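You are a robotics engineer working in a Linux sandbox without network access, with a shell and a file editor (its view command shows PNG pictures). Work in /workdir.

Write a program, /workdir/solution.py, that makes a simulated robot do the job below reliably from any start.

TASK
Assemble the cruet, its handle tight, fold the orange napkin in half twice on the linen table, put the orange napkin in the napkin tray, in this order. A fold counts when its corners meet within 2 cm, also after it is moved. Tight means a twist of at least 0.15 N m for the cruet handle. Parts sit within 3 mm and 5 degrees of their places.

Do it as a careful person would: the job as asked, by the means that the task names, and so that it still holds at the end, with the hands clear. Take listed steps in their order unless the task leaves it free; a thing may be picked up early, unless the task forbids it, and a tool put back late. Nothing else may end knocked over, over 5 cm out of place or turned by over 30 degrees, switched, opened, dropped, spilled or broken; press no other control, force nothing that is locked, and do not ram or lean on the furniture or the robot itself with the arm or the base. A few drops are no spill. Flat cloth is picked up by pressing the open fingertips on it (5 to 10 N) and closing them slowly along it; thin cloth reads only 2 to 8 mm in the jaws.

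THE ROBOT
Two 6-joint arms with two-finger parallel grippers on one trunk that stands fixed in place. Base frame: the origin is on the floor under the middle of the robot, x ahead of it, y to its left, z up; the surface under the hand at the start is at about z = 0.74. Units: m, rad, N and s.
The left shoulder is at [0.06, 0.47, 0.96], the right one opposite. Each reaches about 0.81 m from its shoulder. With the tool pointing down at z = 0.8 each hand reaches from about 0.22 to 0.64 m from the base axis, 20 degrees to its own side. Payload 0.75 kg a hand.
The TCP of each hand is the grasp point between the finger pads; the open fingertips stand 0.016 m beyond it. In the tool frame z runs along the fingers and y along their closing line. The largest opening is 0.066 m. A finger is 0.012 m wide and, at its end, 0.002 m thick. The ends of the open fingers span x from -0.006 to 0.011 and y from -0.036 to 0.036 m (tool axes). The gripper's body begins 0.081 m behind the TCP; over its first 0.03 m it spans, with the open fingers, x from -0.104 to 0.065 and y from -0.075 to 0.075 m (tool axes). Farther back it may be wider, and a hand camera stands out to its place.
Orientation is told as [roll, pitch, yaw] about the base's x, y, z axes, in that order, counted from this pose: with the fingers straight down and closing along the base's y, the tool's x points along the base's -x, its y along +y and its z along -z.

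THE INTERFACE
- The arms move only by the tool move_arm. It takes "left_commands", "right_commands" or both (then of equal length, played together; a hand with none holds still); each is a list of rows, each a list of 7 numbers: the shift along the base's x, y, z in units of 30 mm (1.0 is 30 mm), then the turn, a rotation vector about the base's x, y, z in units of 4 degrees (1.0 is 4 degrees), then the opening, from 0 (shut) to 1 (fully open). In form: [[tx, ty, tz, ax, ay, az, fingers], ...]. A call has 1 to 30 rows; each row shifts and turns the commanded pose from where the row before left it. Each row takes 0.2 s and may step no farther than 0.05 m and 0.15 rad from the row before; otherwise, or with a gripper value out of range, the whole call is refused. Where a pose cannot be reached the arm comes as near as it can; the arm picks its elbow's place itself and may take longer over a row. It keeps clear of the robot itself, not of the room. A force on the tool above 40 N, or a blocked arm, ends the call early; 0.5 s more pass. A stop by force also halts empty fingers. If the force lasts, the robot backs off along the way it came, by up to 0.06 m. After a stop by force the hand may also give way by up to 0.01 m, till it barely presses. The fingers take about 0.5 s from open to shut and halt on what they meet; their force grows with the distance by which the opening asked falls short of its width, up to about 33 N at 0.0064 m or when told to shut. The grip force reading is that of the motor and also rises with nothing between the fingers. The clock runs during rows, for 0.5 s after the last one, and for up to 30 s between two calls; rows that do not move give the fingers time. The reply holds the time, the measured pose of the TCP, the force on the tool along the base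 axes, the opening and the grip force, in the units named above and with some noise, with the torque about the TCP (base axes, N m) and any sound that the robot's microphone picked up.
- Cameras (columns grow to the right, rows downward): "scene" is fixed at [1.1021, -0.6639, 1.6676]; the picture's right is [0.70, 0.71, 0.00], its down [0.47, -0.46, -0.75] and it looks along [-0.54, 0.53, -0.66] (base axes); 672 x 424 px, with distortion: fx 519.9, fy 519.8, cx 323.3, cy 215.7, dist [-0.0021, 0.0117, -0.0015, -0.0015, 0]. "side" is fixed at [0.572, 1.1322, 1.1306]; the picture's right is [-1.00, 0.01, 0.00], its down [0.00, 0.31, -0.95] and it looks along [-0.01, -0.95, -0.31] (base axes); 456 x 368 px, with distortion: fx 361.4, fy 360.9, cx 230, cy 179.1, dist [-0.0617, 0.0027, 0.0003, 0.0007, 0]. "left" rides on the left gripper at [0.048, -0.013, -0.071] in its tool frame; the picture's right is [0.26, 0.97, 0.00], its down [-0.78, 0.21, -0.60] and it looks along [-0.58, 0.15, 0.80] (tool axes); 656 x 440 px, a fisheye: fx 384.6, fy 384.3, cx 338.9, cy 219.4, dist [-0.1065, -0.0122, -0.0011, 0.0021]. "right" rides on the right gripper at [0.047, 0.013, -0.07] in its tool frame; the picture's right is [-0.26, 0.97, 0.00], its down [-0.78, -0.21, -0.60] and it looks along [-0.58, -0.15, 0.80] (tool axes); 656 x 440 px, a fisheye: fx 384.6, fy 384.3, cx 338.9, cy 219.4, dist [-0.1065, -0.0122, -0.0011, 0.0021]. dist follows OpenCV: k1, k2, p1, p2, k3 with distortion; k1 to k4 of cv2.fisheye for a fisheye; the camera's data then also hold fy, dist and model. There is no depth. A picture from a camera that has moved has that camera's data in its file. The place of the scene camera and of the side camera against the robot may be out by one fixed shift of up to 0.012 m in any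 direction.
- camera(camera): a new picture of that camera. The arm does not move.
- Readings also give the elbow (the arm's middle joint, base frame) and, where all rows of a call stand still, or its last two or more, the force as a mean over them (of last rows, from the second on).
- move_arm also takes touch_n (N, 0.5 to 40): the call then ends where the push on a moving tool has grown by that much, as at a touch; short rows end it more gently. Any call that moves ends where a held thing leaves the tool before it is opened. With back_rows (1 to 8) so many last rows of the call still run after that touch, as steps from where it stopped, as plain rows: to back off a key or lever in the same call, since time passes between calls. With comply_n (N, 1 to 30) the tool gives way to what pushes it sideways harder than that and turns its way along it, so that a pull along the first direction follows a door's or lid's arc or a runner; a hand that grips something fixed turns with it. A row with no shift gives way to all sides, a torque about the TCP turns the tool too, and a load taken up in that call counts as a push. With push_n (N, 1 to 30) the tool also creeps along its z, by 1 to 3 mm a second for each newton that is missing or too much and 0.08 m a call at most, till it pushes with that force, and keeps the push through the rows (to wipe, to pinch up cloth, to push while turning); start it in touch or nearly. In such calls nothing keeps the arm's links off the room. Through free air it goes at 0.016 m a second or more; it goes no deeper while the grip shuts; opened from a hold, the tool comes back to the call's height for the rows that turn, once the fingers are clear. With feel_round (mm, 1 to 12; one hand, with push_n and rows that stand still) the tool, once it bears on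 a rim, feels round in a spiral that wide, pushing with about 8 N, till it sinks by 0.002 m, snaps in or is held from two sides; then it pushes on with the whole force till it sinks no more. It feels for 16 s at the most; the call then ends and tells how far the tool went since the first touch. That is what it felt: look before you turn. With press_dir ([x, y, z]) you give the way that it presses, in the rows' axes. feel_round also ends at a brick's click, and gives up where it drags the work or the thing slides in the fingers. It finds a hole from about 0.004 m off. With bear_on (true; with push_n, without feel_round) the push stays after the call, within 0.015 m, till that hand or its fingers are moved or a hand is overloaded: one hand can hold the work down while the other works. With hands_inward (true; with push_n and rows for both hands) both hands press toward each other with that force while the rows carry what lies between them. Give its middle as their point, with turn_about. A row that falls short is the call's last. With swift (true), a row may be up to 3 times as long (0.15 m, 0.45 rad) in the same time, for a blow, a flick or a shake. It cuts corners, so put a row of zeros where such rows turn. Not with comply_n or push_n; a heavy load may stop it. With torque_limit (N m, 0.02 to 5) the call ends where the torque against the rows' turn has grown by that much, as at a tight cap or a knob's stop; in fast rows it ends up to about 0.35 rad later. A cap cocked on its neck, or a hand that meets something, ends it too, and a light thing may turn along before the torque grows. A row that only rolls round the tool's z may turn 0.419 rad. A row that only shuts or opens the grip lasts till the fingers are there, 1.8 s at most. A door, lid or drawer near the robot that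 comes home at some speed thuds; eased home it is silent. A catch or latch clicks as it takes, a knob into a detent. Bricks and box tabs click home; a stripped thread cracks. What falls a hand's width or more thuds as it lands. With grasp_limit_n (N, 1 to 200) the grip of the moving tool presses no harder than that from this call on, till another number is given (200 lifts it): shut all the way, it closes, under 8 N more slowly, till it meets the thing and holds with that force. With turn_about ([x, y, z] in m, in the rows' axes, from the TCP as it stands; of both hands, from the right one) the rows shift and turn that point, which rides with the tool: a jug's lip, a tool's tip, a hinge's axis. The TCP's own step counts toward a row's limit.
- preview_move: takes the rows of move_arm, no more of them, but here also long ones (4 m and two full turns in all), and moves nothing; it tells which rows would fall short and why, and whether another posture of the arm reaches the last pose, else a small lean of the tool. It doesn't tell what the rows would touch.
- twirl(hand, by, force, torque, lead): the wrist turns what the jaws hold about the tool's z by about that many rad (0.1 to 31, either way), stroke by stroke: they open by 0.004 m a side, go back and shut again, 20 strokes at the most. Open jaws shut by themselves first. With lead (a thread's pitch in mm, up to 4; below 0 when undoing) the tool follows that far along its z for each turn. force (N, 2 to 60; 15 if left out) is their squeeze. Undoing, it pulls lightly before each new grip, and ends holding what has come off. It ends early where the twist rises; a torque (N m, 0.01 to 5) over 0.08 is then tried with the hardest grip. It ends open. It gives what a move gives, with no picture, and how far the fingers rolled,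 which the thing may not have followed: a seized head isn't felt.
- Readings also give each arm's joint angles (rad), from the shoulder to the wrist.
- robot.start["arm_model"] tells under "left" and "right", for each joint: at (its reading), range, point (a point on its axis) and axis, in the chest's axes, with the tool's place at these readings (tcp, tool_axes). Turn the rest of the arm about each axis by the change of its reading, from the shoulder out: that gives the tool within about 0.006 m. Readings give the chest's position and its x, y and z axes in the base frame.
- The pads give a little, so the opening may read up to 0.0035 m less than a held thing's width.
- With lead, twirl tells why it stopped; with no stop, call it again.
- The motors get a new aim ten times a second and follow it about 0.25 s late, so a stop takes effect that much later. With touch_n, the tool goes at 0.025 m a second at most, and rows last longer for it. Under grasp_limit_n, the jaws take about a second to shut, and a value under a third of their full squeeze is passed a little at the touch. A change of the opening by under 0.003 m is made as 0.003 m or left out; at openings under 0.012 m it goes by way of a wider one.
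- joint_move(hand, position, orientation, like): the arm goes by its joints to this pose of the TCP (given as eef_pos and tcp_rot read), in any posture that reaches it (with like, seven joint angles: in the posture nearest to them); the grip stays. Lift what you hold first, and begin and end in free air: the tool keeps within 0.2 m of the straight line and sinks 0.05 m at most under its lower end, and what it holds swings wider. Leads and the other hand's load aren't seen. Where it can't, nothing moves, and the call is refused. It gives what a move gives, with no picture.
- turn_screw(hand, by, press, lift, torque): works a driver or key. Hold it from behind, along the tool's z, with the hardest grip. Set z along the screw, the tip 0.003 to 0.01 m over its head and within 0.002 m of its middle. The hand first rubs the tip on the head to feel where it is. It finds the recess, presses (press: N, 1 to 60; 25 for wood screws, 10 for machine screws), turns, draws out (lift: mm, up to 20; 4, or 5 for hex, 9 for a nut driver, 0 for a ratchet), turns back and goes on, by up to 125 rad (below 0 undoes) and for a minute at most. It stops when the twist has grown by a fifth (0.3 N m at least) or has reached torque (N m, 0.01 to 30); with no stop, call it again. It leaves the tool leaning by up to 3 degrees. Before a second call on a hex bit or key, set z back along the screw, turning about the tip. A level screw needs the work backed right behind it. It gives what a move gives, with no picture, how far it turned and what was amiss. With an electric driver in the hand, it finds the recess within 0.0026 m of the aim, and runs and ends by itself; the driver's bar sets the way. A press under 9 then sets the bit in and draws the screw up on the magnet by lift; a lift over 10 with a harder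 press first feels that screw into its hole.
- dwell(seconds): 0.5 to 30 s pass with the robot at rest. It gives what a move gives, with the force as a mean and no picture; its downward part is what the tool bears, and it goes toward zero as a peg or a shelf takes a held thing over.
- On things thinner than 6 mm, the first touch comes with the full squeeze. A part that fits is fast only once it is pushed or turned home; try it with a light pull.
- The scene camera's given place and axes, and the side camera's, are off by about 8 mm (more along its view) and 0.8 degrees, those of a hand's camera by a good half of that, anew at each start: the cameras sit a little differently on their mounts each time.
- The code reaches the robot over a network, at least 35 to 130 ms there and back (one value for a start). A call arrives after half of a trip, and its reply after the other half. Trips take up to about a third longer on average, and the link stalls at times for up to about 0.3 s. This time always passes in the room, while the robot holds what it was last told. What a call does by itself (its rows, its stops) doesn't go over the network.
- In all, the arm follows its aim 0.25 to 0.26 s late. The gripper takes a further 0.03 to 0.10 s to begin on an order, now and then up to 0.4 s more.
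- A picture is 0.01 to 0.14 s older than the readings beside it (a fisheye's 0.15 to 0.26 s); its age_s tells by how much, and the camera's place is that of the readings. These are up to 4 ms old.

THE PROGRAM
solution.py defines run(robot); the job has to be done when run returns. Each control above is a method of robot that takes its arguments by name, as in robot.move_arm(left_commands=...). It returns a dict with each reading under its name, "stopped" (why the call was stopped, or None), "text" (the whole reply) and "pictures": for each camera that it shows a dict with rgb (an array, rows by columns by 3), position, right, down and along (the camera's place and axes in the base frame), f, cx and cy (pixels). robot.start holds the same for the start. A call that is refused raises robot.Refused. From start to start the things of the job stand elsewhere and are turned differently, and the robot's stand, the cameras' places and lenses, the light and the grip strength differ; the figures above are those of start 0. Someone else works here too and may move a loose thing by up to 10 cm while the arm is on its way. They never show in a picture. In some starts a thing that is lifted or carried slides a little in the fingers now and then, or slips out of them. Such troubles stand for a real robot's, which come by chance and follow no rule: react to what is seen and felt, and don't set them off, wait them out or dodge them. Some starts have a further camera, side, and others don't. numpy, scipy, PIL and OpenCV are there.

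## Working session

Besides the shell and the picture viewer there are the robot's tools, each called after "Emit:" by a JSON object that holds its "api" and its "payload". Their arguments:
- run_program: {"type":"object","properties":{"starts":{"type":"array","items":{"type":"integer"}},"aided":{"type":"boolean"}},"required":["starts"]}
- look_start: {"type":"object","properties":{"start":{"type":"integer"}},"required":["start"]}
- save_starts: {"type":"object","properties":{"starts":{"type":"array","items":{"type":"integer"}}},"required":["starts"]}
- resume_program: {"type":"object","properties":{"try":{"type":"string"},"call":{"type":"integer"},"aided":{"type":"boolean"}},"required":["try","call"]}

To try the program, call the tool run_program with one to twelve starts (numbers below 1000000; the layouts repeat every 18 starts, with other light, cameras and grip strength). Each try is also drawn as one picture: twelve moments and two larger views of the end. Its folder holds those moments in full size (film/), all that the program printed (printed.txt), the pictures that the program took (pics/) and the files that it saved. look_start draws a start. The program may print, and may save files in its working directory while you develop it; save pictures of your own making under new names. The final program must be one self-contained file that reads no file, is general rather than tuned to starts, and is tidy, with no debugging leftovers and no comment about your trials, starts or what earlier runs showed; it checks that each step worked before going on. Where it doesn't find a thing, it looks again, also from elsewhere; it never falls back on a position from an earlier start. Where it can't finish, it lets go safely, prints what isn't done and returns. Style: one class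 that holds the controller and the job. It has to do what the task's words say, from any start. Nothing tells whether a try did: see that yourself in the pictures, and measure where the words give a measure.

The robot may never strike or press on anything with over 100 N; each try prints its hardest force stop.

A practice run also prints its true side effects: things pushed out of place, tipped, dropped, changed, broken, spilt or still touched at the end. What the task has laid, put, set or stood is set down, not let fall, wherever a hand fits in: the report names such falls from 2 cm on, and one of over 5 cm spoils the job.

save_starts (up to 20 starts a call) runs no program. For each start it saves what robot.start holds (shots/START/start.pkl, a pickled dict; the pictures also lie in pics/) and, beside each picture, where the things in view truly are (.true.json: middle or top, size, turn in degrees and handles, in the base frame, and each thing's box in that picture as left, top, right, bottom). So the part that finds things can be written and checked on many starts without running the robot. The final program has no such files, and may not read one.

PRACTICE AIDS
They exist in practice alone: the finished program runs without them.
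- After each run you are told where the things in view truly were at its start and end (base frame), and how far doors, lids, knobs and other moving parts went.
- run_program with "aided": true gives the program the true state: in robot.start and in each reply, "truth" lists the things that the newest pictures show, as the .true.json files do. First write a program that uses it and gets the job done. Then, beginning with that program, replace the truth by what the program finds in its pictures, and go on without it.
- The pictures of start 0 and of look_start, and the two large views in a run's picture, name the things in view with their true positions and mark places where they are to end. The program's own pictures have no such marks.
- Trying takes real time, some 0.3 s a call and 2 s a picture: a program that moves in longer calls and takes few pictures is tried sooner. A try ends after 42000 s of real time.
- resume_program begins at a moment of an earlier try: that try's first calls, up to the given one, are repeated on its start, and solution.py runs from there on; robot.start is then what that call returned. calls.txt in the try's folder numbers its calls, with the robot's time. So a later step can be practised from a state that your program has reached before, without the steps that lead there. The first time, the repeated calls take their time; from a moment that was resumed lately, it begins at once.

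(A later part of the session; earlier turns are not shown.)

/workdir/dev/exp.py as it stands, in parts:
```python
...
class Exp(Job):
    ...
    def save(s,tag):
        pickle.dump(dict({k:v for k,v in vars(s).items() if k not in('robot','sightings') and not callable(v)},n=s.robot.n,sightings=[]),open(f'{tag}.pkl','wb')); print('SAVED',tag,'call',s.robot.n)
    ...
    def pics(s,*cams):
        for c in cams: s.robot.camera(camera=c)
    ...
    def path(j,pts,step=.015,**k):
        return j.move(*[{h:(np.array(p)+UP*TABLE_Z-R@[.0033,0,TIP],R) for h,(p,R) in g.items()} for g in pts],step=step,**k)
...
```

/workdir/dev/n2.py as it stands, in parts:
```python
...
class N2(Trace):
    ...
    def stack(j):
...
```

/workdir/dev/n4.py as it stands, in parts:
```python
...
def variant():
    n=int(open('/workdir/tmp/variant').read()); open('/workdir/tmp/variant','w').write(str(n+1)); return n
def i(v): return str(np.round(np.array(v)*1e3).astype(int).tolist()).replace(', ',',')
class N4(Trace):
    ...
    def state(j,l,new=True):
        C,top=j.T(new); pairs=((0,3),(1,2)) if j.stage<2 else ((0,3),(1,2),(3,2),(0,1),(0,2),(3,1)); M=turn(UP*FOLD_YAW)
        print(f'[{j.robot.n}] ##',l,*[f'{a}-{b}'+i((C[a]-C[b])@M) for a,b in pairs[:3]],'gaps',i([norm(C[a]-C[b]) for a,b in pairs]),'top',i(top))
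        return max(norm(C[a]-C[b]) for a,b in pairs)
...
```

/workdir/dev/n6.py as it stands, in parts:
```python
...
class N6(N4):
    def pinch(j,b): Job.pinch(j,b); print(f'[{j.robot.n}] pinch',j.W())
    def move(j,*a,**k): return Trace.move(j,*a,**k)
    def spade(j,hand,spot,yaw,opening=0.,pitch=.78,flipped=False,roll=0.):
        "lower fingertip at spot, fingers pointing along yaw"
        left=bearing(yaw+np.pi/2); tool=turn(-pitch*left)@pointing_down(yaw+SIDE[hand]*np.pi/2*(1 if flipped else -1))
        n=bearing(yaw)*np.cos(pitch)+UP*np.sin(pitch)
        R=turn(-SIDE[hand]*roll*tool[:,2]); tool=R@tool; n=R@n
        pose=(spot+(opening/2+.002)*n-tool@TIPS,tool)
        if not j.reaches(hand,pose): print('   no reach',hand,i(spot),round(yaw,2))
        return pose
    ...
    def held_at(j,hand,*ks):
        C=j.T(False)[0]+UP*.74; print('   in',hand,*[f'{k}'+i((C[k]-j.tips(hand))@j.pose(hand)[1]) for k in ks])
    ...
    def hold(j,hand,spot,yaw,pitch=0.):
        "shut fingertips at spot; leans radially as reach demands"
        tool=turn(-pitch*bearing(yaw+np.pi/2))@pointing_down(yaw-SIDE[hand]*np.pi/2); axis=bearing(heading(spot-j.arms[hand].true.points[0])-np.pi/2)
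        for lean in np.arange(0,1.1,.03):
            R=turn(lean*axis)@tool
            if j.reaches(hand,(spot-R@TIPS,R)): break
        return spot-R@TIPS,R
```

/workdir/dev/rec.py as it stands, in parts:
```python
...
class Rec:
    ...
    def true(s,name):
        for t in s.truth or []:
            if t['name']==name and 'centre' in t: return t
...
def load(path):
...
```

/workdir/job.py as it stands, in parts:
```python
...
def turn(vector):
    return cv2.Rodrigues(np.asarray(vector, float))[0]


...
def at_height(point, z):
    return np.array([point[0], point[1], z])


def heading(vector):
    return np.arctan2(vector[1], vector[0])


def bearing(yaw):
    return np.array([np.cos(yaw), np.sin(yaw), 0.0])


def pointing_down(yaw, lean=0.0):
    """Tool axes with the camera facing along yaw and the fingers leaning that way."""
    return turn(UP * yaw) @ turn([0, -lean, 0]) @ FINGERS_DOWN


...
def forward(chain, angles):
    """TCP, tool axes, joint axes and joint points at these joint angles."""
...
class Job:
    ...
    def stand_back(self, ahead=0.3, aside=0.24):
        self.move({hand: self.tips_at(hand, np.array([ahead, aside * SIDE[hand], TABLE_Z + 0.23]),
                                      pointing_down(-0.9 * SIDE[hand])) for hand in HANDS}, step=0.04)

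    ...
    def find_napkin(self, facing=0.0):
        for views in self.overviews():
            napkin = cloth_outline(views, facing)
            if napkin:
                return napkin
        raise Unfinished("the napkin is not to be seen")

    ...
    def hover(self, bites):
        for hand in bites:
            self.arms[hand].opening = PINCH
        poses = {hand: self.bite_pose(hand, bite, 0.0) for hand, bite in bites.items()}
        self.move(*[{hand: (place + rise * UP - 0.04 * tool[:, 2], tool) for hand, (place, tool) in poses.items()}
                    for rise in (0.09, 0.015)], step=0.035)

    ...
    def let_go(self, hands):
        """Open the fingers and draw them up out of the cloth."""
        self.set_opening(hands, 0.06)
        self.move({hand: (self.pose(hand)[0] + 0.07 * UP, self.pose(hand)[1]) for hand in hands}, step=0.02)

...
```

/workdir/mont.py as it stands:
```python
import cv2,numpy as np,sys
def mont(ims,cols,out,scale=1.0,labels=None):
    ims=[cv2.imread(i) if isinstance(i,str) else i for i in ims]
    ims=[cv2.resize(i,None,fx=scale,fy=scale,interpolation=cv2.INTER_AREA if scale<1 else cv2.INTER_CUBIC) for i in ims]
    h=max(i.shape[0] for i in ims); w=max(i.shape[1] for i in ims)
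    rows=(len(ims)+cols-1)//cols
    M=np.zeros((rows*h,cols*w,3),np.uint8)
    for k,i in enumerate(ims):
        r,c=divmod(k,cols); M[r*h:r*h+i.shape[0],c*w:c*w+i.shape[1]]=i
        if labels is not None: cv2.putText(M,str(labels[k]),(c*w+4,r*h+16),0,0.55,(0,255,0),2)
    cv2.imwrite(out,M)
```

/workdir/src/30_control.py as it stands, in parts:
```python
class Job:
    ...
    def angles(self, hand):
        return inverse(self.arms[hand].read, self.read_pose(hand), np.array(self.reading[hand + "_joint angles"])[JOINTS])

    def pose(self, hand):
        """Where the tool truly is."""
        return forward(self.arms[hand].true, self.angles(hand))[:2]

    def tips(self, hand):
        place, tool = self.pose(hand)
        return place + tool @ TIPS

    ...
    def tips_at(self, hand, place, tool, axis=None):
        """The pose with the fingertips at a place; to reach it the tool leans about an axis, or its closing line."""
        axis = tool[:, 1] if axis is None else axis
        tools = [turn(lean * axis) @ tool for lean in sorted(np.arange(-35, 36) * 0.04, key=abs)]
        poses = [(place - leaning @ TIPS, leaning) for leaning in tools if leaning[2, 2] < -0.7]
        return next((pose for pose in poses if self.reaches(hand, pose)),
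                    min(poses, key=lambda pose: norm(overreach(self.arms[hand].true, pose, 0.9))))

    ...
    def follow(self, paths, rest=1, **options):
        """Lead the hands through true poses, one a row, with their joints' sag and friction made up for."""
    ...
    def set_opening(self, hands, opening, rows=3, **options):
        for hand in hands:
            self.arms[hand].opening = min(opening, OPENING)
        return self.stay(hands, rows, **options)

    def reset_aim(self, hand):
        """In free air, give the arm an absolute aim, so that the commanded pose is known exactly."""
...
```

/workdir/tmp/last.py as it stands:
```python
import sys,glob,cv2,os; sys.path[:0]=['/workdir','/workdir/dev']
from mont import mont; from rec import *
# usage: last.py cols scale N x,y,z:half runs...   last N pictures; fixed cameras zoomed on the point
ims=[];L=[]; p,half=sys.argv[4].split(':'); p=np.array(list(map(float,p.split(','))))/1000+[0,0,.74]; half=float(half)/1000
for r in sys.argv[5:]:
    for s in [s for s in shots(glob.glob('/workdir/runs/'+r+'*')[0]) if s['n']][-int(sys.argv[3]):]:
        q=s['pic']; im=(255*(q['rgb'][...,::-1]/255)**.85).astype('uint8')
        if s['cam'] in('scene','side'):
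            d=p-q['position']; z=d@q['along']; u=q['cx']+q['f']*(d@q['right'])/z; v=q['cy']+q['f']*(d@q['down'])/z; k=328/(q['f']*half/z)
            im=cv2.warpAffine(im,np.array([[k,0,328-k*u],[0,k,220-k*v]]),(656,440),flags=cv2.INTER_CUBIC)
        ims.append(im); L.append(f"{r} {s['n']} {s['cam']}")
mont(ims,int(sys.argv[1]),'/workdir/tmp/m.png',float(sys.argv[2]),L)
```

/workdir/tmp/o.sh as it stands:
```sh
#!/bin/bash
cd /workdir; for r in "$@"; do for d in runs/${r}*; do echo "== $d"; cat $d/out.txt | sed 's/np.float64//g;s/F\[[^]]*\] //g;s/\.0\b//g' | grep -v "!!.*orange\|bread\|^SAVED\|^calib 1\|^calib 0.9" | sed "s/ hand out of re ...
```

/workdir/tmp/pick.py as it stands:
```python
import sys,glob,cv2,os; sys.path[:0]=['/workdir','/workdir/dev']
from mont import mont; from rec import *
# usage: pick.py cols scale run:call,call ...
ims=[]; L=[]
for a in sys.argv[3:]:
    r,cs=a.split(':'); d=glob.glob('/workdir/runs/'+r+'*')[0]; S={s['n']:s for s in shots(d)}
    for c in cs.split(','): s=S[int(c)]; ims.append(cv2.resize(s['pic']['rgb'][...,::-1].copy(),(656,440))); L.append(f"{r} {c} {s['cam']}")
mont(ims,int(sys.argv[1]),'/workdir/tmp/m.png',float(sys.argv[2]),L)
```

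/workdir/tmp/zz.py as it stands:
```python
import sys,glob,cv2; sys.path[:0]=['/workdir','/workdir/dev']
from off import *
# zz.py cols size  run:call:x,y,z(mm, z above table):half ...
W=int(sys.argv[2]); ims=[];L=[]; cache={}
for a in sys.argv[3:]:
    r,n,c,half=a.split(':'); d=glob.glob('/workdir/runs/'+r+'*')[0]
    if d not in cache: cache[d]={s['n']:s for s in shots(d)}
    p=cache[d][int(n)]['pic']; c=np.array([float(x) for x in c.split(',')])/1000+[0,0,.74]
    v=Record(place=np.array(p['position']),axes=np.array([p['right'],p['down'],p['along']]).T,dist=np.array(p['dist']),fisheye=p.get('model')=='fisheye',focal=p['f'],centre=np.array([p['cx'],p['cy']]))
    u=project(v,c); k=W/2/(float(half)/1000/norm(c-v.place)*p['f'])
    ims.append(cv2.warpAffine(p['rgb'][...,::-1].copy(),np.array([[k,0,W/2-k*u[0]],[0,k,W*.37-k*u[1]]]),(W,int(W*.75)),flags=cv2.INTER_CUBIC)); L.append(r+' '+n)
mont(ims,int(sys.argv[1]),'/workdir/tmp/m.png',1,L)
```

View /workdir/tmp/m.png

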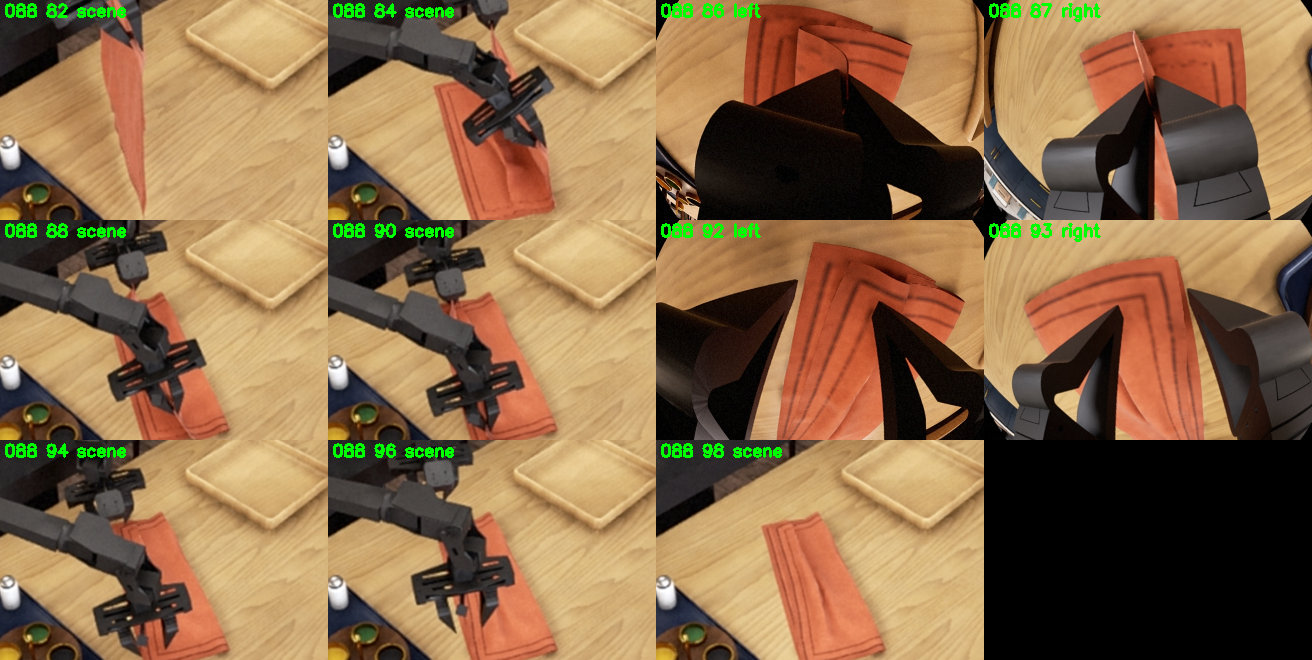

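```bash
cd /workdir
cat > tmp/s089.py <<'E'
import sys; sys.path[:0]=['/workdir/dev']
from n6 import *
def fold1(j):
    yaw=1.05
    E={'left':np.array([.295,-.02,.74])}; E['right']=E['left']-.352*bearing(yaw+np.pi/2)
    def at(a,z,p=0):
        way,left=bearing(yaw),bearing(yaw+np.pi/2)
        return {h:j.hold(h,at_height(E[h]+a*way-.02*SIDE[h]*left,.74+z),yaw,p) for h in HANDS}
    up=lambda x,z:{h:j.hold(h,np.array([x,-.01+.153*SIDE[h],.74+z]),0) for h in HANDS}
    j.move(up(.4,.13),up(.44,.35),at(0,.35),step=.02,rest=10)
    j.move(*[at(a,z,p) for a,z,p in((.03,.28,0),(.07,.245,0),(.175,.14,.2),(.125,.125,.6))],step=.012); C=j.C('over')
    E={'left':C[3],'right':C[2]}; yaw=heading(C[3]-C[2])-np.pi/2
    j.move(at(.075,.09,.7),at(.045,.05,.6),step=.012); C=j.C('low','left','right'); j.E=E={'left':C[3],'right':C[2]}
    yaw=heading(C[3]-C[2])-np.pi/2
    j.move(at(.032,.016,.25),step=.01)
    ws=np.linspace(0,.04,4); j.follow({h:[at(.032-w/2,.016,.25)[h] for w in ws] for h in HANDS},rest=3,openings=ws)
    j.move(at(0,.02,.1),at(0,.1),step=.01); j.stage=1; j.stand_back(); j.state('fold1'); j.save('fold1')
def take2(j):
    C=j.C('start'); yaw=heading(C[2]-C[3]); way,left=bearing(yaw),bearing(yaw+np.pi/2); P=(C[0]+C[3])/2
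    b=Record(edge=P+.176*left,inward=-left,along=way,inset=.02,depth=.045,lean=0.)
    j.hover({'left':b}); j.pics('left'); j.pinch({'left':b}); tool=j.pose('left')[1]
    j.move({'left':j.tips_at('left',P+.025*way+.1*left+.065*UP,turn(-.5*way)@tool,way)},step=.015)
    W=.06; j.arms['right'].opening=W
    at=lambda a,s,z,w=W,roll=0:{'right':j.spade('right',at_height(P+a*way+s*left,.74+z),yaw+.5,w,roll=roll)}
    j.move(at(-.02,0,.07),at(-.025,.06,.02,roll=.3),at(-.025,.07,.005,roll=.3)); C=j.C('before','right'); P=(C[0]+C[3])/2
    j.move(at(.018,.07,.005,roll=.3),at(.02,.018,.004),step=.01); j.C('end','right')
    ws=np.linspace(W,0,7); j.follow({'right':[at(.02,.018,.004,w)['right'] for w in ws]},rest=5,openings=ws); j.C('shut'); j.held_at('right',0,3); j.yaw=yaw; j.save('held2')
E
cat > solution.py <<'E'
import sys; sys.path[:0]=['/workdir/dev','/workdir/tmp']
from s089 import *
def run(robot):
    j=N6(robot,'085*/two'); fold1(j); take2(j)
E
```

```text
(no output)
```

Emit:
{"api": "resume_program", "payload": {"try": "085_start0", "call": 79, "aided": true}}

```text
start 0: the program ran to its end; ended at 160 s after 33 calls; force stops 0; side effects: dinner napkin is still touched; picture: runs/089_start0/film.png
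truly, at the start (base frame, m): salt pot middle [0.355, -0.272, 0.775], turned -90.0 degrees; pepper pot middle [0.355, -0.342, 0.775], turned -90.0 degrees; oregano pot middle [0.433, -0.45, 0.775], turned -90.0 degrees; mustard pot middle [0.352, -0.418, 0.775], turned -90.0 degrees; cruet column middle [0.5, -0.45, 0.771], turned -90.0 degrees; cruet handle middle [0.55, -0.42, 0.764], turned -90.0 degrees; orange napkin middle [0.452, 0.001, 0.741], its own corners [[0.273, 0.178, 0.741], [0.278, -0.178, 0.741], [0.629, -0.172, 0.741], [0.625, 0.174, 0.741]], 98% lying open; linen table top [0.545, -0.02, 0.74], turned -90.0 degrees; napkin tray top [0.445, 0.32, 0.745], turned -90.0 degrees; cruet tray middle [0.445, -0.36, 0.746], turned -90.0 degrees; cruet stand middle [0.489, -0.324, 0.783], turned -90.0 degrees; napkin tray middle [0.445, 0.32, 0.755], turned -90.0 degrees
truly, at the end (base frame, m): salt pot middle [0.355, -0.272, 0.775], turned -90.0 degrees; pepper pot middle [0.355, -0.342, 0.775], turned -90.0 degrees; oregano pot middle [0.433, -0.45, 0.775], turned -90.0 degrees; mustard pot middle [0.352, -0.418, 0.775], turned -90.0 degrees; cruet column middle [0.5, -0.45, 0.771], turned -90.0 degrees; cruet handle middle [0.55, -0.42, 0.764], turned -90.0 degrees; orange napkin middle [0.49, -0.048, 0.753], its own corners [[0.31, -0.064, 0.771], [0.619, -0.193, 0.741], [0.615, -0.19, 0.741], [0.309, -0.049, 0.771]], 46% lying open; linen table top [0.545, -0.02, 0.74], turned -90.0 degrees; napkin tray top [0.445, 0.32, 0.745], turned -90.0 degrees; napkin tray middle [0.445, 0.32, 0.755], turned -90.0 degrees; cruet stand middle [0.489, -0.324, 0.783], turned -90.0 degrees; cruet tray middle [0.445, -0.36, 0.746], turned -90.0 degrees
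```

```bash
cd /workdir && tmp/o.sh 089; grep "SAVED" runs/089*/out.txt; python3 tmp/last.py 4 .5 12 430,-20,40:280 089
```

```text
== runs/089_start0
[84] over [[361,68,152],[654,-104,147],[614,-197,1],[308,-23,1]] w[14,14] l[373,77,127] r[645,-74,127]
[88] low [[332,2,73],[629,-175,69],[615,-199,1],[308,-23,1]] w[14,14] l[345,9,48] r[617,-148,48]
[93] ## fold1 0-3[-18,-19,0] 1-2[3,-8,0] gaps [26,9] top 15
[94] start [[310,-49,1],[623,-202,1],[615,-199,1],[308,-23,1]] w[403,400] l[296,241,228] r[300,-240,228]
[103] pinch w[74,400]
[107] before [[301,-56,1],[625,-195,1],[616,-192,1],[300,-31,1]] w[74,600] l[380,40,69] r[342,27,25]
[110] end [[305,-66,21],[625,-194,1],[616,-191,1],[308,-53,29]] w[74,600] l[380,40,69] r[350,-38,28]
[112] shut [[310,-64,31],[619,-193,1],[615,-190,1],[309,-49,31]] w[74,19] l[380,41,69] r[332,-38,8]
   in right 0[26,-1,-32] 3[11,0,-33]
SAVED fold1 call 93
SAVED held2 call 112
```

View /workdir/tmp/m.png

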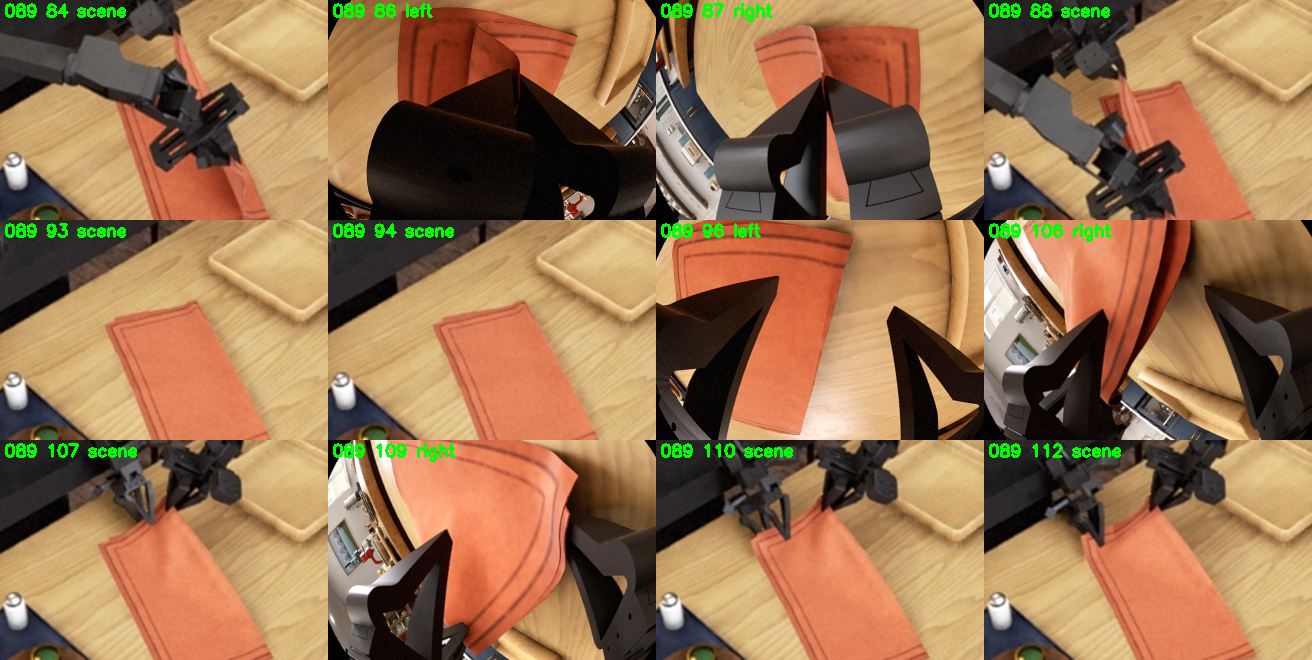

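```bash
cd /workdir
cat >> tmp/s089.py <<'E'
def pair(j,c,yaw,z,pitch,roll,w=0):
    "c: point of the open edge level with the fingertips"
    way,left=bearing(yaw),bearing(yaw+np.pi/2)
    B=turn(-pitch*left)@turn(.4*way)@pointing_down(yaw+np.pi/2); A=turn(-.55*way)@pointing_down(yaw+roll)
    n=B[:,1]*np.sign(B[:,1]@way)
    return {'right':j.tips_at('right',at_height(c+.02*left,.74+z)+n*w/2,B,left),'left':j.tips_at('left',at_height(c+.134*left,.748+z),A,left)}
def flip(j):
    t=j.tips('right')-.02*bearing(j.yaw+np.pi/2)
    j.move(pair(j,t+[-.02,0,0],j.yaw+.1,.08,.3,.6),pair(j,np.array([.235,-.07,0]),-.2,.15,-.1,1.5),step=.012); C=j.C('up','left','right')
    P=(C[1]+C[2])/2; yaw=heading(P-[.235,-.07,0]); way=bearing(yaw); print(yaw)
    j.move(pair(j,P-.16*way,yaw,.14,-.4,1.8),pair(j,P-.08*way,yaw,.095,-.6,2.2),pair(j,P-.05*way,yaw,.055,-.6,2.4),step=.012); C=j.C('low','left','right'); j.sh('low'); print(j.angles('left'),j.angles('right')); j.yaw=yaw; j.save('low2')
    P=(C[1]+C[2])/2
    j.move(pair(j,P-.032*way,yaw,.018,-.4,2.4),step=.01); j.C('down'); j.held_at('right',0,3)
    ws=np.linspace(0,.045,4); G=[pair(j,P-.032*way,yaw,.018,-.4,2.4,w) for w in ws]
    j.set_opening(['left'],.05); j.C('A open','left')
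    j.follow({'right':[g['right'] for g in G]},rest=3,openings=ws); j.C('open','right')
    j.move({h:(j.pose(h)[0]+.09*UP,j.pose(h)[1]) for h in HANDS}); j.stage=2; j.stand_back(); j.state('fold2'); j.save('fold2')
E
cat > solution.py <<'E'
import sys; sys.path[:0]=['/workdir/dev','/workdir/tmp']
from s089 import *
def run(robot):
    j=N6(robot,'089*/held2'); flip(j)
E
```

```text
(no output)
```

Emit:
{"api": "resume_program", "payload": {"try": "089_start0", "call": 112, "aided": true}}

```text
start 0: the program ran to its end; ended at 179 s after 19 calls; force stops 0; side effects: none; picture: runs/090_start0/film.png
truly, at the start (base frame, m): salt pot middle [0.355, -0.272, 0.775], turned -90.0 degrees; pepper pot middle [0.355, -0.342, 0.775], turned -90.0 degrees; oregano pot middle [0.433, -0.45, 0.775], turned -90.0 degrees; mustard pot middle [0.352, -0.418, 0.775], turned -90.0 degrees; cruet column middle [0.5, -0.45, 0.771], turned -90.0 degrees; cruet handle middle [0.55, -0.42, 0.764], turned -90.0 degrees; orange napkin middle [0.452, 0.001, 0.741], its own corners [[0.273, 0.178, 0.741], [0.278, -0.178, 0.741], [0.629, -0.172, 0.741], [0.625, 0.174, 0.741]], 98% lying open; linen table top [0.545, -0.02, 0.74], turned -90.0 degrees; napkin tray top [0.445, 0.32, 0.745], turned -90.0 degrees; cruet tray middle [0.445, -0.36, 0.746], turned -90.0 degrees; cruet stand middle [0.489, -0.324, 0.783], turned -90.0 degrees; napkin tray middle [0.445, 0.32, 0.755], turned -90.0 degrees
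truly, at the end (base frame, m): salt pot middle [0.355, -0.272, 0.775], turned -90.0 degrees; pepper pot middle [0.355, -0.342, 0.775], turned -90.0 degrees; oregano pot middle [0.433, -0.45, 0.775], turned -90.0 degrees; mustard pot middle [0.352, -0.418, 0.775], turned -90.0 degrees; cruet column middle [0.5, -0.45, 0.771], turned -90.0 degrees; cruet handle middle [0.55, -0.42, 0.764], turned -90.0 degrees; orange napkin middle [0.405, 0.003, 0.743], its own corners [[0.479, -0.104, 0.742], [0.477, -0.086, 0.742], [0.472, -0.085, 0.741], [0.479, -0.094, 0.744]], 27% lying open; linen table top [0.545, -0.02, 0.74], turned -90.0 degrees; napkin tray top [0.445, 0.32, 0.745], turned -90.0 degrees; cruet stand middle [0.489, -0.324, 0.783], turned -90.0 degrees; napkin tray middle [0.445, 0.32, 0.755], turned -90.0 degrees; cruet tray middle [0.445, -0.36, 0.746], turned -90.0 degrees
```

```bash
cd /workdir && tmp/o.sh 090; grep "SAVED" runs/090*/out.txt; python3 tmp/last.py 4 .5 12 400,-20,40:250 090
```

```text
== runs/090_start0
[116] up [[240,-86,170],[462,-88,1],[458,-87,1],[238,-69,180]] w[22,19] l[256,61,159] r[236,-49,150]
-0.07762150873739342
[120] low [[427,-101,68],[460,-88,1],[456,-87,1],[430,-85,78]] w[24,19] l[419,49,65] r[409,-63,54]
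[120] low t 169.2  L [0.417 0.059 0.818] w0.0024 g12.9 R [ 0.418 -0.067  0.807] w0.0019 g33.2
[0.682 0.651 1.538 0.746 0.711 2.506] [ 0.596  0.967  1.022  0.726  1.396 -0.961]
[122] down [[442,-102,37],[460,-88,1],[456,-87,1],[442,-86,47]] w[22,19] l[435,47,28] r[427,-65,20]
   in right 0[24,-9,-35] 3[6,-4,-37]
[125] A open [[442,-103,36],[460,-88,1],[456,-87,1],[442,-86,47]] w[502,19] l[438,47,28] r[427,-65,20]
[128] open [[477,-101,14],[478,-85,1],[473,-84,0],[477,-89,20]] w[502,448] l[438,47,28] r[447,-62,14]
  ** [130] out of reach, approached as far as the arm can: row 5 (row 5: joint 6 at its end (1 is at the shoulder); short left OOR: row 5 (row 5: join
[131] ## fold2 0-3[-8,-7,-2] 1-2[3,-4,1] 3-2[-2,-11,3] gaps [10,5,12,18,20,8] top 22
SAVED low2 call 120
SAVED fold2 call 131
```

View /workdir/tmp/m.png

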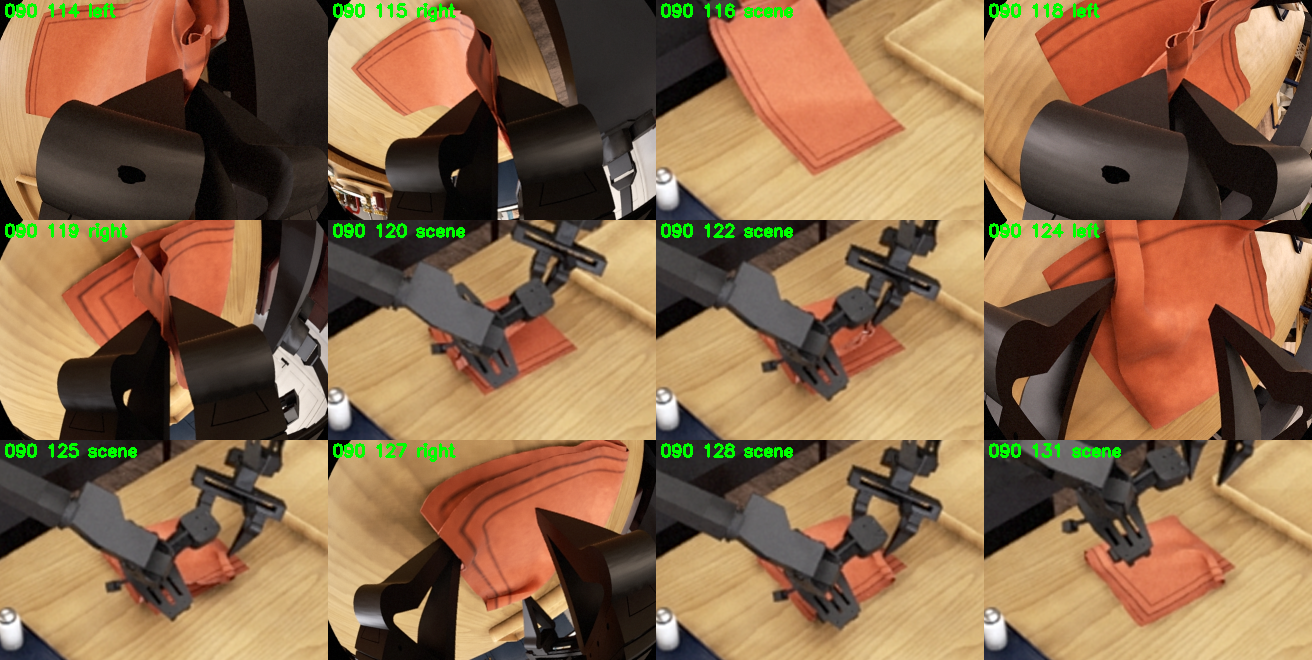

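```bash
cd /workdir
python3 - <<'E'
import sys; sys.path[:0]=['dev','.']
from n6 import *
from rec import load
d=pickle.load(open(glob.glob('runs/089*/fold1.pkl')[0],'rb')); M=turn(UP*1.05)
for name,kw,r in load(89):
    if name=='move_arm' and 85<=r['n']<=91:
        for h,E in(('left',[.308,-.023,.74]),('right',[.615,-.199,.74])):
            q=np.array(r[h+'_joint angles'])[JOINTS]; p,R=forward(d['arms'][h].true,q)[:2]; t=p+R@TIPS; w=r[h+'_grip_width']
            print(r['n'],h[0],*[i((t+s*w/2*R[:,1]-E)@M) for s in(-1,1)],R[:,2]@M,q.round(2),r[h+'_wrist_force'])
E
python3 tmp/pick.py 2 .8 088:86 089:86
```

```text
85 l [46,-16,48] [47,-16,49] [ 0.52  -0.072 -0.851] [ 1.18  1.12  0.66 -0.43  1.63  0.72] [-6.5, 16.6, 2.7]
85 r [47,24,49] [46,24,48] [ 0.56   0.003 -0.828] [ 0.4   0.9   1.14  0.6   0.67 -2.56] [2.0, 2.4, 3.4]
89 l [32,-20,19] [33,-20,19] [ 0.245 -0.001 -0.969] [ 1.1   1.06  0.8  -0.17  1.4   0.61] [9.2, -19.3, -5.2]
89 r [33,20,16] [32,20,15] [ 0.247 -0.003 -0.969] [ 0.45  1.11  0.71  0.19  1.09 -2.2 ] [-19.7, -10.3, 2.9]
90 l [-9,-18,11] [30,-18,21] [ 0.243  0.004 -0.97 ] [ 1.13  1.13  0.66 -0.16  1.47  0.63] [-8.4, 19.4, 2.8]
90 r [33,20,23] [-5,20,13] [ 0.246 -0.001 -0.969] [ 0.44  1.02  0.88  0.2   1.02 -2.23] [19.8, 10.8, -5.4]
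91 l [-20,-20,105] [20,-20,105] [-0.002 -0.005 -1.   ] [1.07 0.88 0.83 0.04 1.4  0.54] [0.4, -1.8, -6.0]
91 r [21,18,108] [-19,18,104] [ 0.079 -0.056 -0.995] [ 0.47  1.    0.61  0.03  1.42 -2.12] [-1.6, -1.6, -5.4]
```

View /workdir/tmp/m.png

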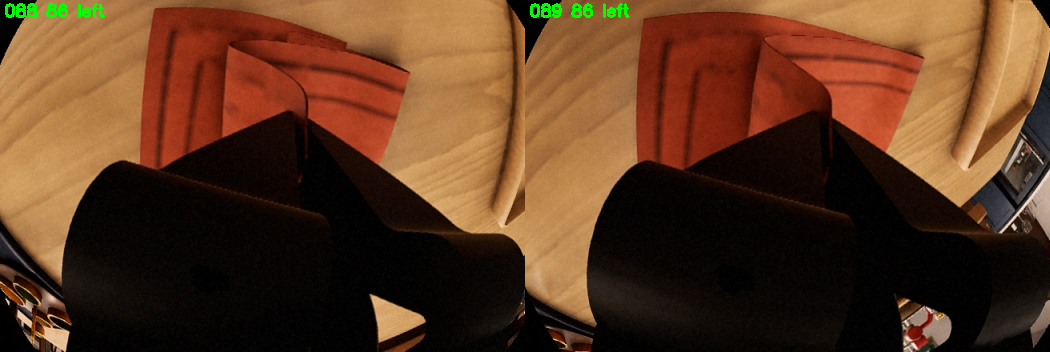

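```bash
cd /workdir && cat dev/off.py; grep -n "^def " src/20_geom.py; python3 tmp/zz.py 3 440 089:84:400,60,60:130 089:88:360,30,30:110 088:88:360,30,30:110 086:84:480,140,60:130 086:88:430,140,30:110 089:93:360,30,0:110
```

```text
"""offline: Job fed from recorded pictures"""
import sys; sys.path[:0]=['/workdir/dev','/workdir']
from rec import *; from mont import *; from job import *; import job, json, time
np.set_printoptions(precision=1,suppress=True,linewidth=200,sign=' ',floatmode='fixed')
FULL=dict(column='cruet column',handle='cruet handle',mustard='mustard pot',oregano='oregano pot',pepper='pepper pot',salt='salt pot',stand='cruet stand')
class Fake:
    def __init__(s,start): s.start=start; s.pic=None
    def camera(s,camera): return {'pictures':{camera:s.pic or s.start['pictures'][camera]}}
def feed(j,s): j.robot.pic=s['pic']; j.reading=s['read']
def tru(truth,name):
    for t in truth:
        if t['name']==FULL.get(name,name) and 'centre' in t: return t
def foot(truth,name):
    t=tru(truth,name); return at_height(t['centre'],t['foot_top_z'][0])
def overlay(view,items,k=1):
    im=cv2.resize(view.rgb[...,::-1].astype(np.uint8),None,fx=k,fy=k,interpolation=cv2.INTER_CUBIC)
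    for shape,place,axes in items:
        P=outline(shape,(view.place-place)@axes)[0]
        for u in project(view,place+P@axes.T): cv2.circle(im,tuple(np.round(((u+.5)*k-.5)*8).astype(int)),5,(255,255,0),-1,cv2.LINE_AA,3)
    return im
1:def turn(vector):
5:def turn_vector(matrix):
9:def norm(vector):
13:def unit(vector):
17:def at_height(point, z):
21:def heading(vector):
25:def bearing(yaw):
29:def pointing_down(yaw, lean=0.0):
34:def viewpoint(target, height, yaw, back):
39:def forward(chain, angles):
50:def overreach(chain, pose, stretch):
57:def inverse(chain, pose, angles):
70:def with_errors(chain, errors):
79:def joint_lead(chain, angles, senses):
91:def between(start, end, count):
97:def project(view, points):
113:def sample(image, pixels):
119:def level_grid(centre, half, step):
125:def unhidden(points, eye, solids):
139:def outline(shape, eye):
157:def edge_normals(view, points, tangents):
163:def find_edges(image, pixels, normals, reach, weights=None):
181:def fit_shape(view, shape, pose, spread, slack, others=(), prior=None):
219:def circle_score(view, grid, radius, width):
234:def peaks(score, count):
241:def coloured(rgb, colour):
254:def cloth_votes(view, grid):
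267:def largest_patch(mask):
278:def cloth_corner(view, near, inward, radius):
307:def inward_ways(corners, index):
311:def cloth_outline(views, facing):
324:def nearest_quarter(yaw, facing):
329:def square_rim(views, near):
```

View /workdir/tmp/m.png

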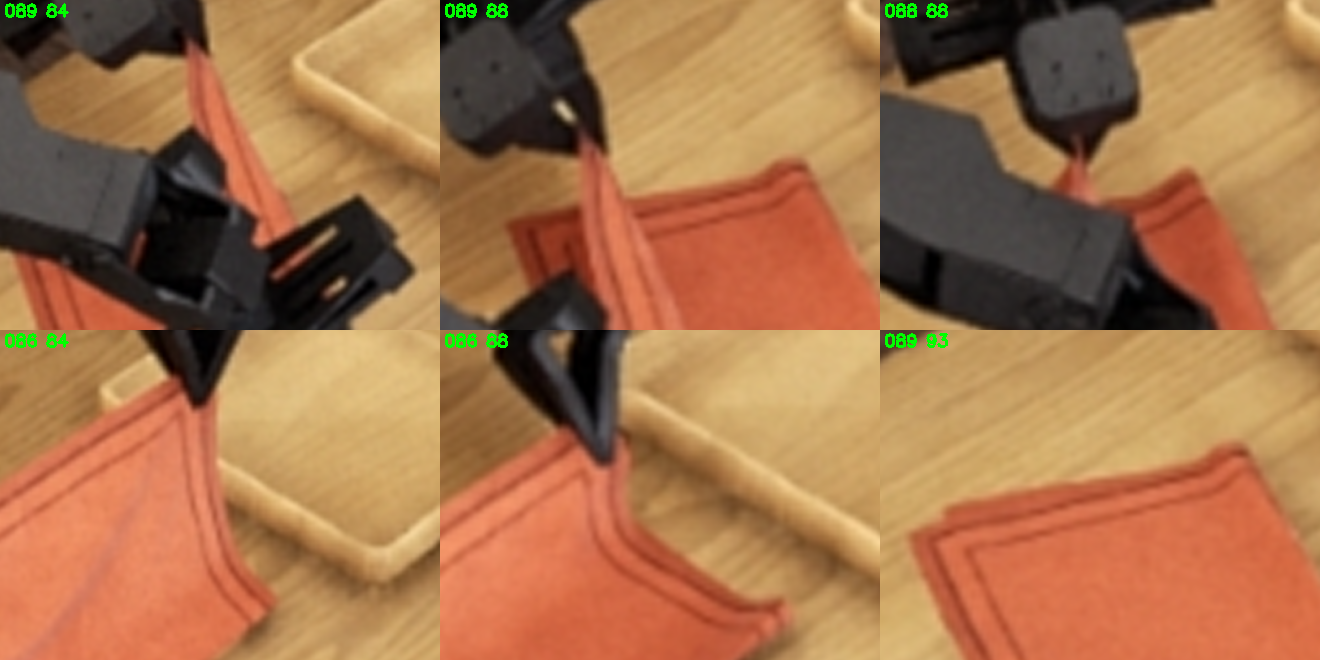

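```bash
cd /workdir
echo 0 > tmp/variant
cat > solution.py <<'E'
import sys; sys.path[:0]=['/workdir/dev','/workdir/tmp']
from s089 import *
def run(robot):
    j=N6(robot,'090*/fold2'); v=variant(); P=lambda x,y,z:np.array([x,y,.74+z])
    for h in HANDS: j.reset_aim(h)
    j.move({'left':j.tips_at('left',P(.33,.2,.2),pointing_down(1.)),'right':j.tips_at('right',P(.3,-.24,.23),pointing_down(.9))})
    n=j.find_napkin(np.pi); j.save('found')
    b=Record(edge=n.corners[2:].mean(0),inward=-bearing(n.yaw),along=bearing(n.yaw-np.pi/2),depth=.044,inset=0.,lean=0.)
    j.hover({'left':b}); j.pics('left'); j.pinch({'left':b}); j.state('pinched'); j.save('pinched'); t=j.tips('left'); y0=heading(b.along)
    at=lambda p,y:{'left':j.tips_at('left',p,pointing_down(y))}
    if v==0: K=[(at_height(t,.78),y0),(P(t[0]-.01,.06,.07),y0-.7),(P(.37,.14,.08),0),(P(.445,.22,.085),-.2),(P(.445,.3,.075),0),(P(.445,.385,.025),0)]
    else: K=[(at_height(t,.8),y0),(at_height(t,.93),y0),(P(.4,.12,.21),.6),(P(.445,.21,.2),0),(P(.445,.3,.12),0),(P(.445,.385,.025),0)]
    for k in K: j.move(at(*k),step=.012); j.state('drag')
    j.let_go(['left']); j.stand_back(); j.C('end','left'); j.state('end',False); print(j.robot.true('napkin tray')['centre'])
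E
```

```text
(no output)
```

Emit:
{"api": "resume_program", "payload": {"try": "090_start0", "call": 131, "aided": true}}

```text
start 0: the program ran to its end; ended at 227 s after 33 calls; force stops 0; side effects: none; picture: runs/091_start0/film.png
truly, at the start (base frame, m): salt pot middle [0.355, -0.272, 0.775], turned -90.0 degrees; pepper pot middle [0.355, -0.342, 0.775], turned -90.0 degrees; oregano pot middle [0.433, -0.45, 0.775], turned -90.0 degrees; mustard pot middle [0.352, -0.418, 0.775], turned -90.0 degrees; cruet column middle [0.5, -0.45, 0.771], turned -90.0 degrees; cruet handle middle [0.55, -0.42, 0.764], turned -90.0 degrees; orange napkin middle [0.452, 0.001, 0.741], its own corners [[0.273, 0.178, 0.741], [0.278, -0.178, 0.741], [0.629, -0.172, 0.741], [0.625, 0.174, 0.741]], 98% lying open; linen table top [0.545, -0.02, 0.74], turned -90.0 degrees; napkin tray top [0.445, 0.32, 0.745], turned -90.0 degrees; cruet tray middle [0.445, -0.36, 0.746], turned -90.0 degrees; cruet stand middle [0.489, -0.324, 0.783], turned -90.0 degrees; napkin tray middle [0.445, 0.32, 0.755], turned -90.0 degrees
truly, at the end (base frame, m): salt pot middle [0.355, -0.272, 0.775], turned -90.0 degrees; pepper pot middle [0.355, -0.342, 0.775], turned -90.0 degrees; oregano pot middle [0.433, -0.45, 0.775], turned -90.0 degrees; mustard pot middle [0.352, -0.418, 0.775], turned -90.0 degrees; cruet column middle [0.5, -0.45, 0.771], turned -90.0 degrees; cruet handle middle [0.55, -0.42, 0.764], turned -90.0 degrees; orange napkin middle [0.444, 0.309, 0.748], its own corners [[0.355, 0.213, 0.748], [0.371, 0.215, 0.747], [0.371, 0.219, 0.746], [0.364, 0.232, 0.749]], 27% lying open; linen table top [0.545, -0.02, 0.74], turned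 -90.0 degrees; napkin tray top [0.445, 0.32, 0.745], turned -90.0 degrees; napkin tray middle [0.445, 0.32, 0.755], turned -90.0 degrees; cruet tray middle [0.445, -0.36, 0.746], turned -90.0 degrees; cruet stand middle [0.489, -0.324, 0.783], turned -90.0 degrees
```

Emit:
{"api": "resume_program", "payload": {"try": "090_start0", "call": 131, "aided": true}}

```text
start 0: the program ran to its end; ended at 230 s after 33 calls; force stops 0; side effects: none; picture: runs/092_start0/film.png
truly, at the start (base frame, m): salt pot middle [0.355, -0.272, 0.775], turned -90.0 degrees; pepper pot middle [0.355, -0.342, 0.775], turned -90.0 degrees; oregano pot middle [0.433, -0.45, 0.775], turned -90.0 degrees; mustard pot middle [0.352, -0.418, 0.775], turned -90.0 degrees; cruet column middle [0.5, -0.45, 0.771], turned -90.0 degrees; cruet handle middle [0.55, -0.42, 0.764], turned -90.0 degrees; orange napkin middle [0.452, 0.001, 0.741], its own corners [[0.273, 0.178, 0.741], [0.278, -0.178, 0.741], [0.629, -0.172, 0.741], [0.625, 0.174, 0.741]], 98% lying open; linen table top [0.545, -0.02, 0.74], turned -90.0 degrees; napkin tray top [0.445, 0.32, 0.745], turned -90.0 degrees; cruet tray middle [0.445, -0.36, 0.746], turned -90.0 degrees; cruet stand middle [0.489, -0.324, 0.783], turned -90.0 degrees; napkin tray middle [0.445, 0.32, 0.755], turned -90.0 degrees
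truly, at the end (base frame, m): salt pot middle [0.355, -0.272, 0.775], turned -90.0 degrees; pepper pot middle [0.355, -0.342, 0.775], turned -90.0 degrees; oregano pot middle [0.433, -0.45, 0.775], turned -90.0 degrees; mustard pot middle [0.352, -0.418, 0.775], turned -90.0 degrees; cruet column middle [0.5, -0.45, 0.771], turned -90.0 degrees; cruet handle middle [0.55, -0.42, 0.764], turned -90.0 degrees; orange napkin middle [0.443, 0.268, 0.761], its own corners [[0.477, 0.112, 0.741], [0.489, 0.145, 0.741], [0.364, 0.232, 0.746], [0.357, 0.239, 0.746]], 29% lying open; linen table top [0.545, -0.02, 0.74], turned -90.0 degrees; napkin tray top [0.445, 0.32, 0.745], turned -90.0 degrees; napkin tray middle [0.445, 0.32, 0.755], turned -90.0 degrees; cruet tray middle [0.445, -0.36, 0.746], turned -90.0 degrees; cruet stand middle [0.489, -0.324, 0.783], turned -90.0 degrees
```

```bash
cd /workdir && tmp/o.sh 091 092 | sed 's/ 0-3.*gaps//'; grep "SAVED" runs/091*/out.txt; python3 tmp/last.py 5 .45 10 400,150,40:330 091 092
```

```text
== runs/091_start0
[138] found [[476,-102],[486,88],[330,110],[294,-56]] size [203,195] yaw 168 fill 0.89 err [4,174,241,180]
[146] pinch w[86,451]
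[147] ## pinched [11,4,10,19,21,8] top 31
[149] ## drag [13,4,8,19,21,8] top 62
[151] ## drag [17,4,9,19,21,10] top 87
[153] ## drag [17,5,10,18,21,13] top 97
[155] ## drag [21,5,11,18,20,15] top 100
[157] ## drag [23,5,14,17,18,18] top 91
[159] ## drag [21,4,15,16,17,18] top 40
[164] end [[355,213,8],[371,215,7],[371,219,6],[364,232,9]] w[602,451] l[301,240,230] r[300,-240,231]
[164] ## end [21,4,15,16,17,18] top 31
[0.445, 0.32, 0.755]
== runs/092_start0
[138] found [[478,-100],[486,90],[330,110],[294,-56]] size [205,195] yaw 169 fill 0.88 err [4,176,241,180]
[146] pinch w[85,451]
[147] ## pinched [11,5,11,19,21,8] top 34
[149] ## drag [18,5,9,18,21,12] top 81
[151] ## drag [79,141,79,22,149,77] top 210
[153] ## drag [111,143,72,56,164,111] top 227
[155] ## drag [145,158,63,46,187,128] top 215
[157] ## drag [153,147,40,44,168,140] top 135
[159] ## drag [173,154,9,32,164,162] top 53
[164] end [[477,112,1],[489,145,1],[364,232,6],[357,239,6]] w[602,451] l[300,241,231] r[300,-240,230]
[164] ## end [175,152,10,35,165,162] top 51
[0.445, 0.32, 0.755]
SAVED found call 138
SAVED pinched call 147
```

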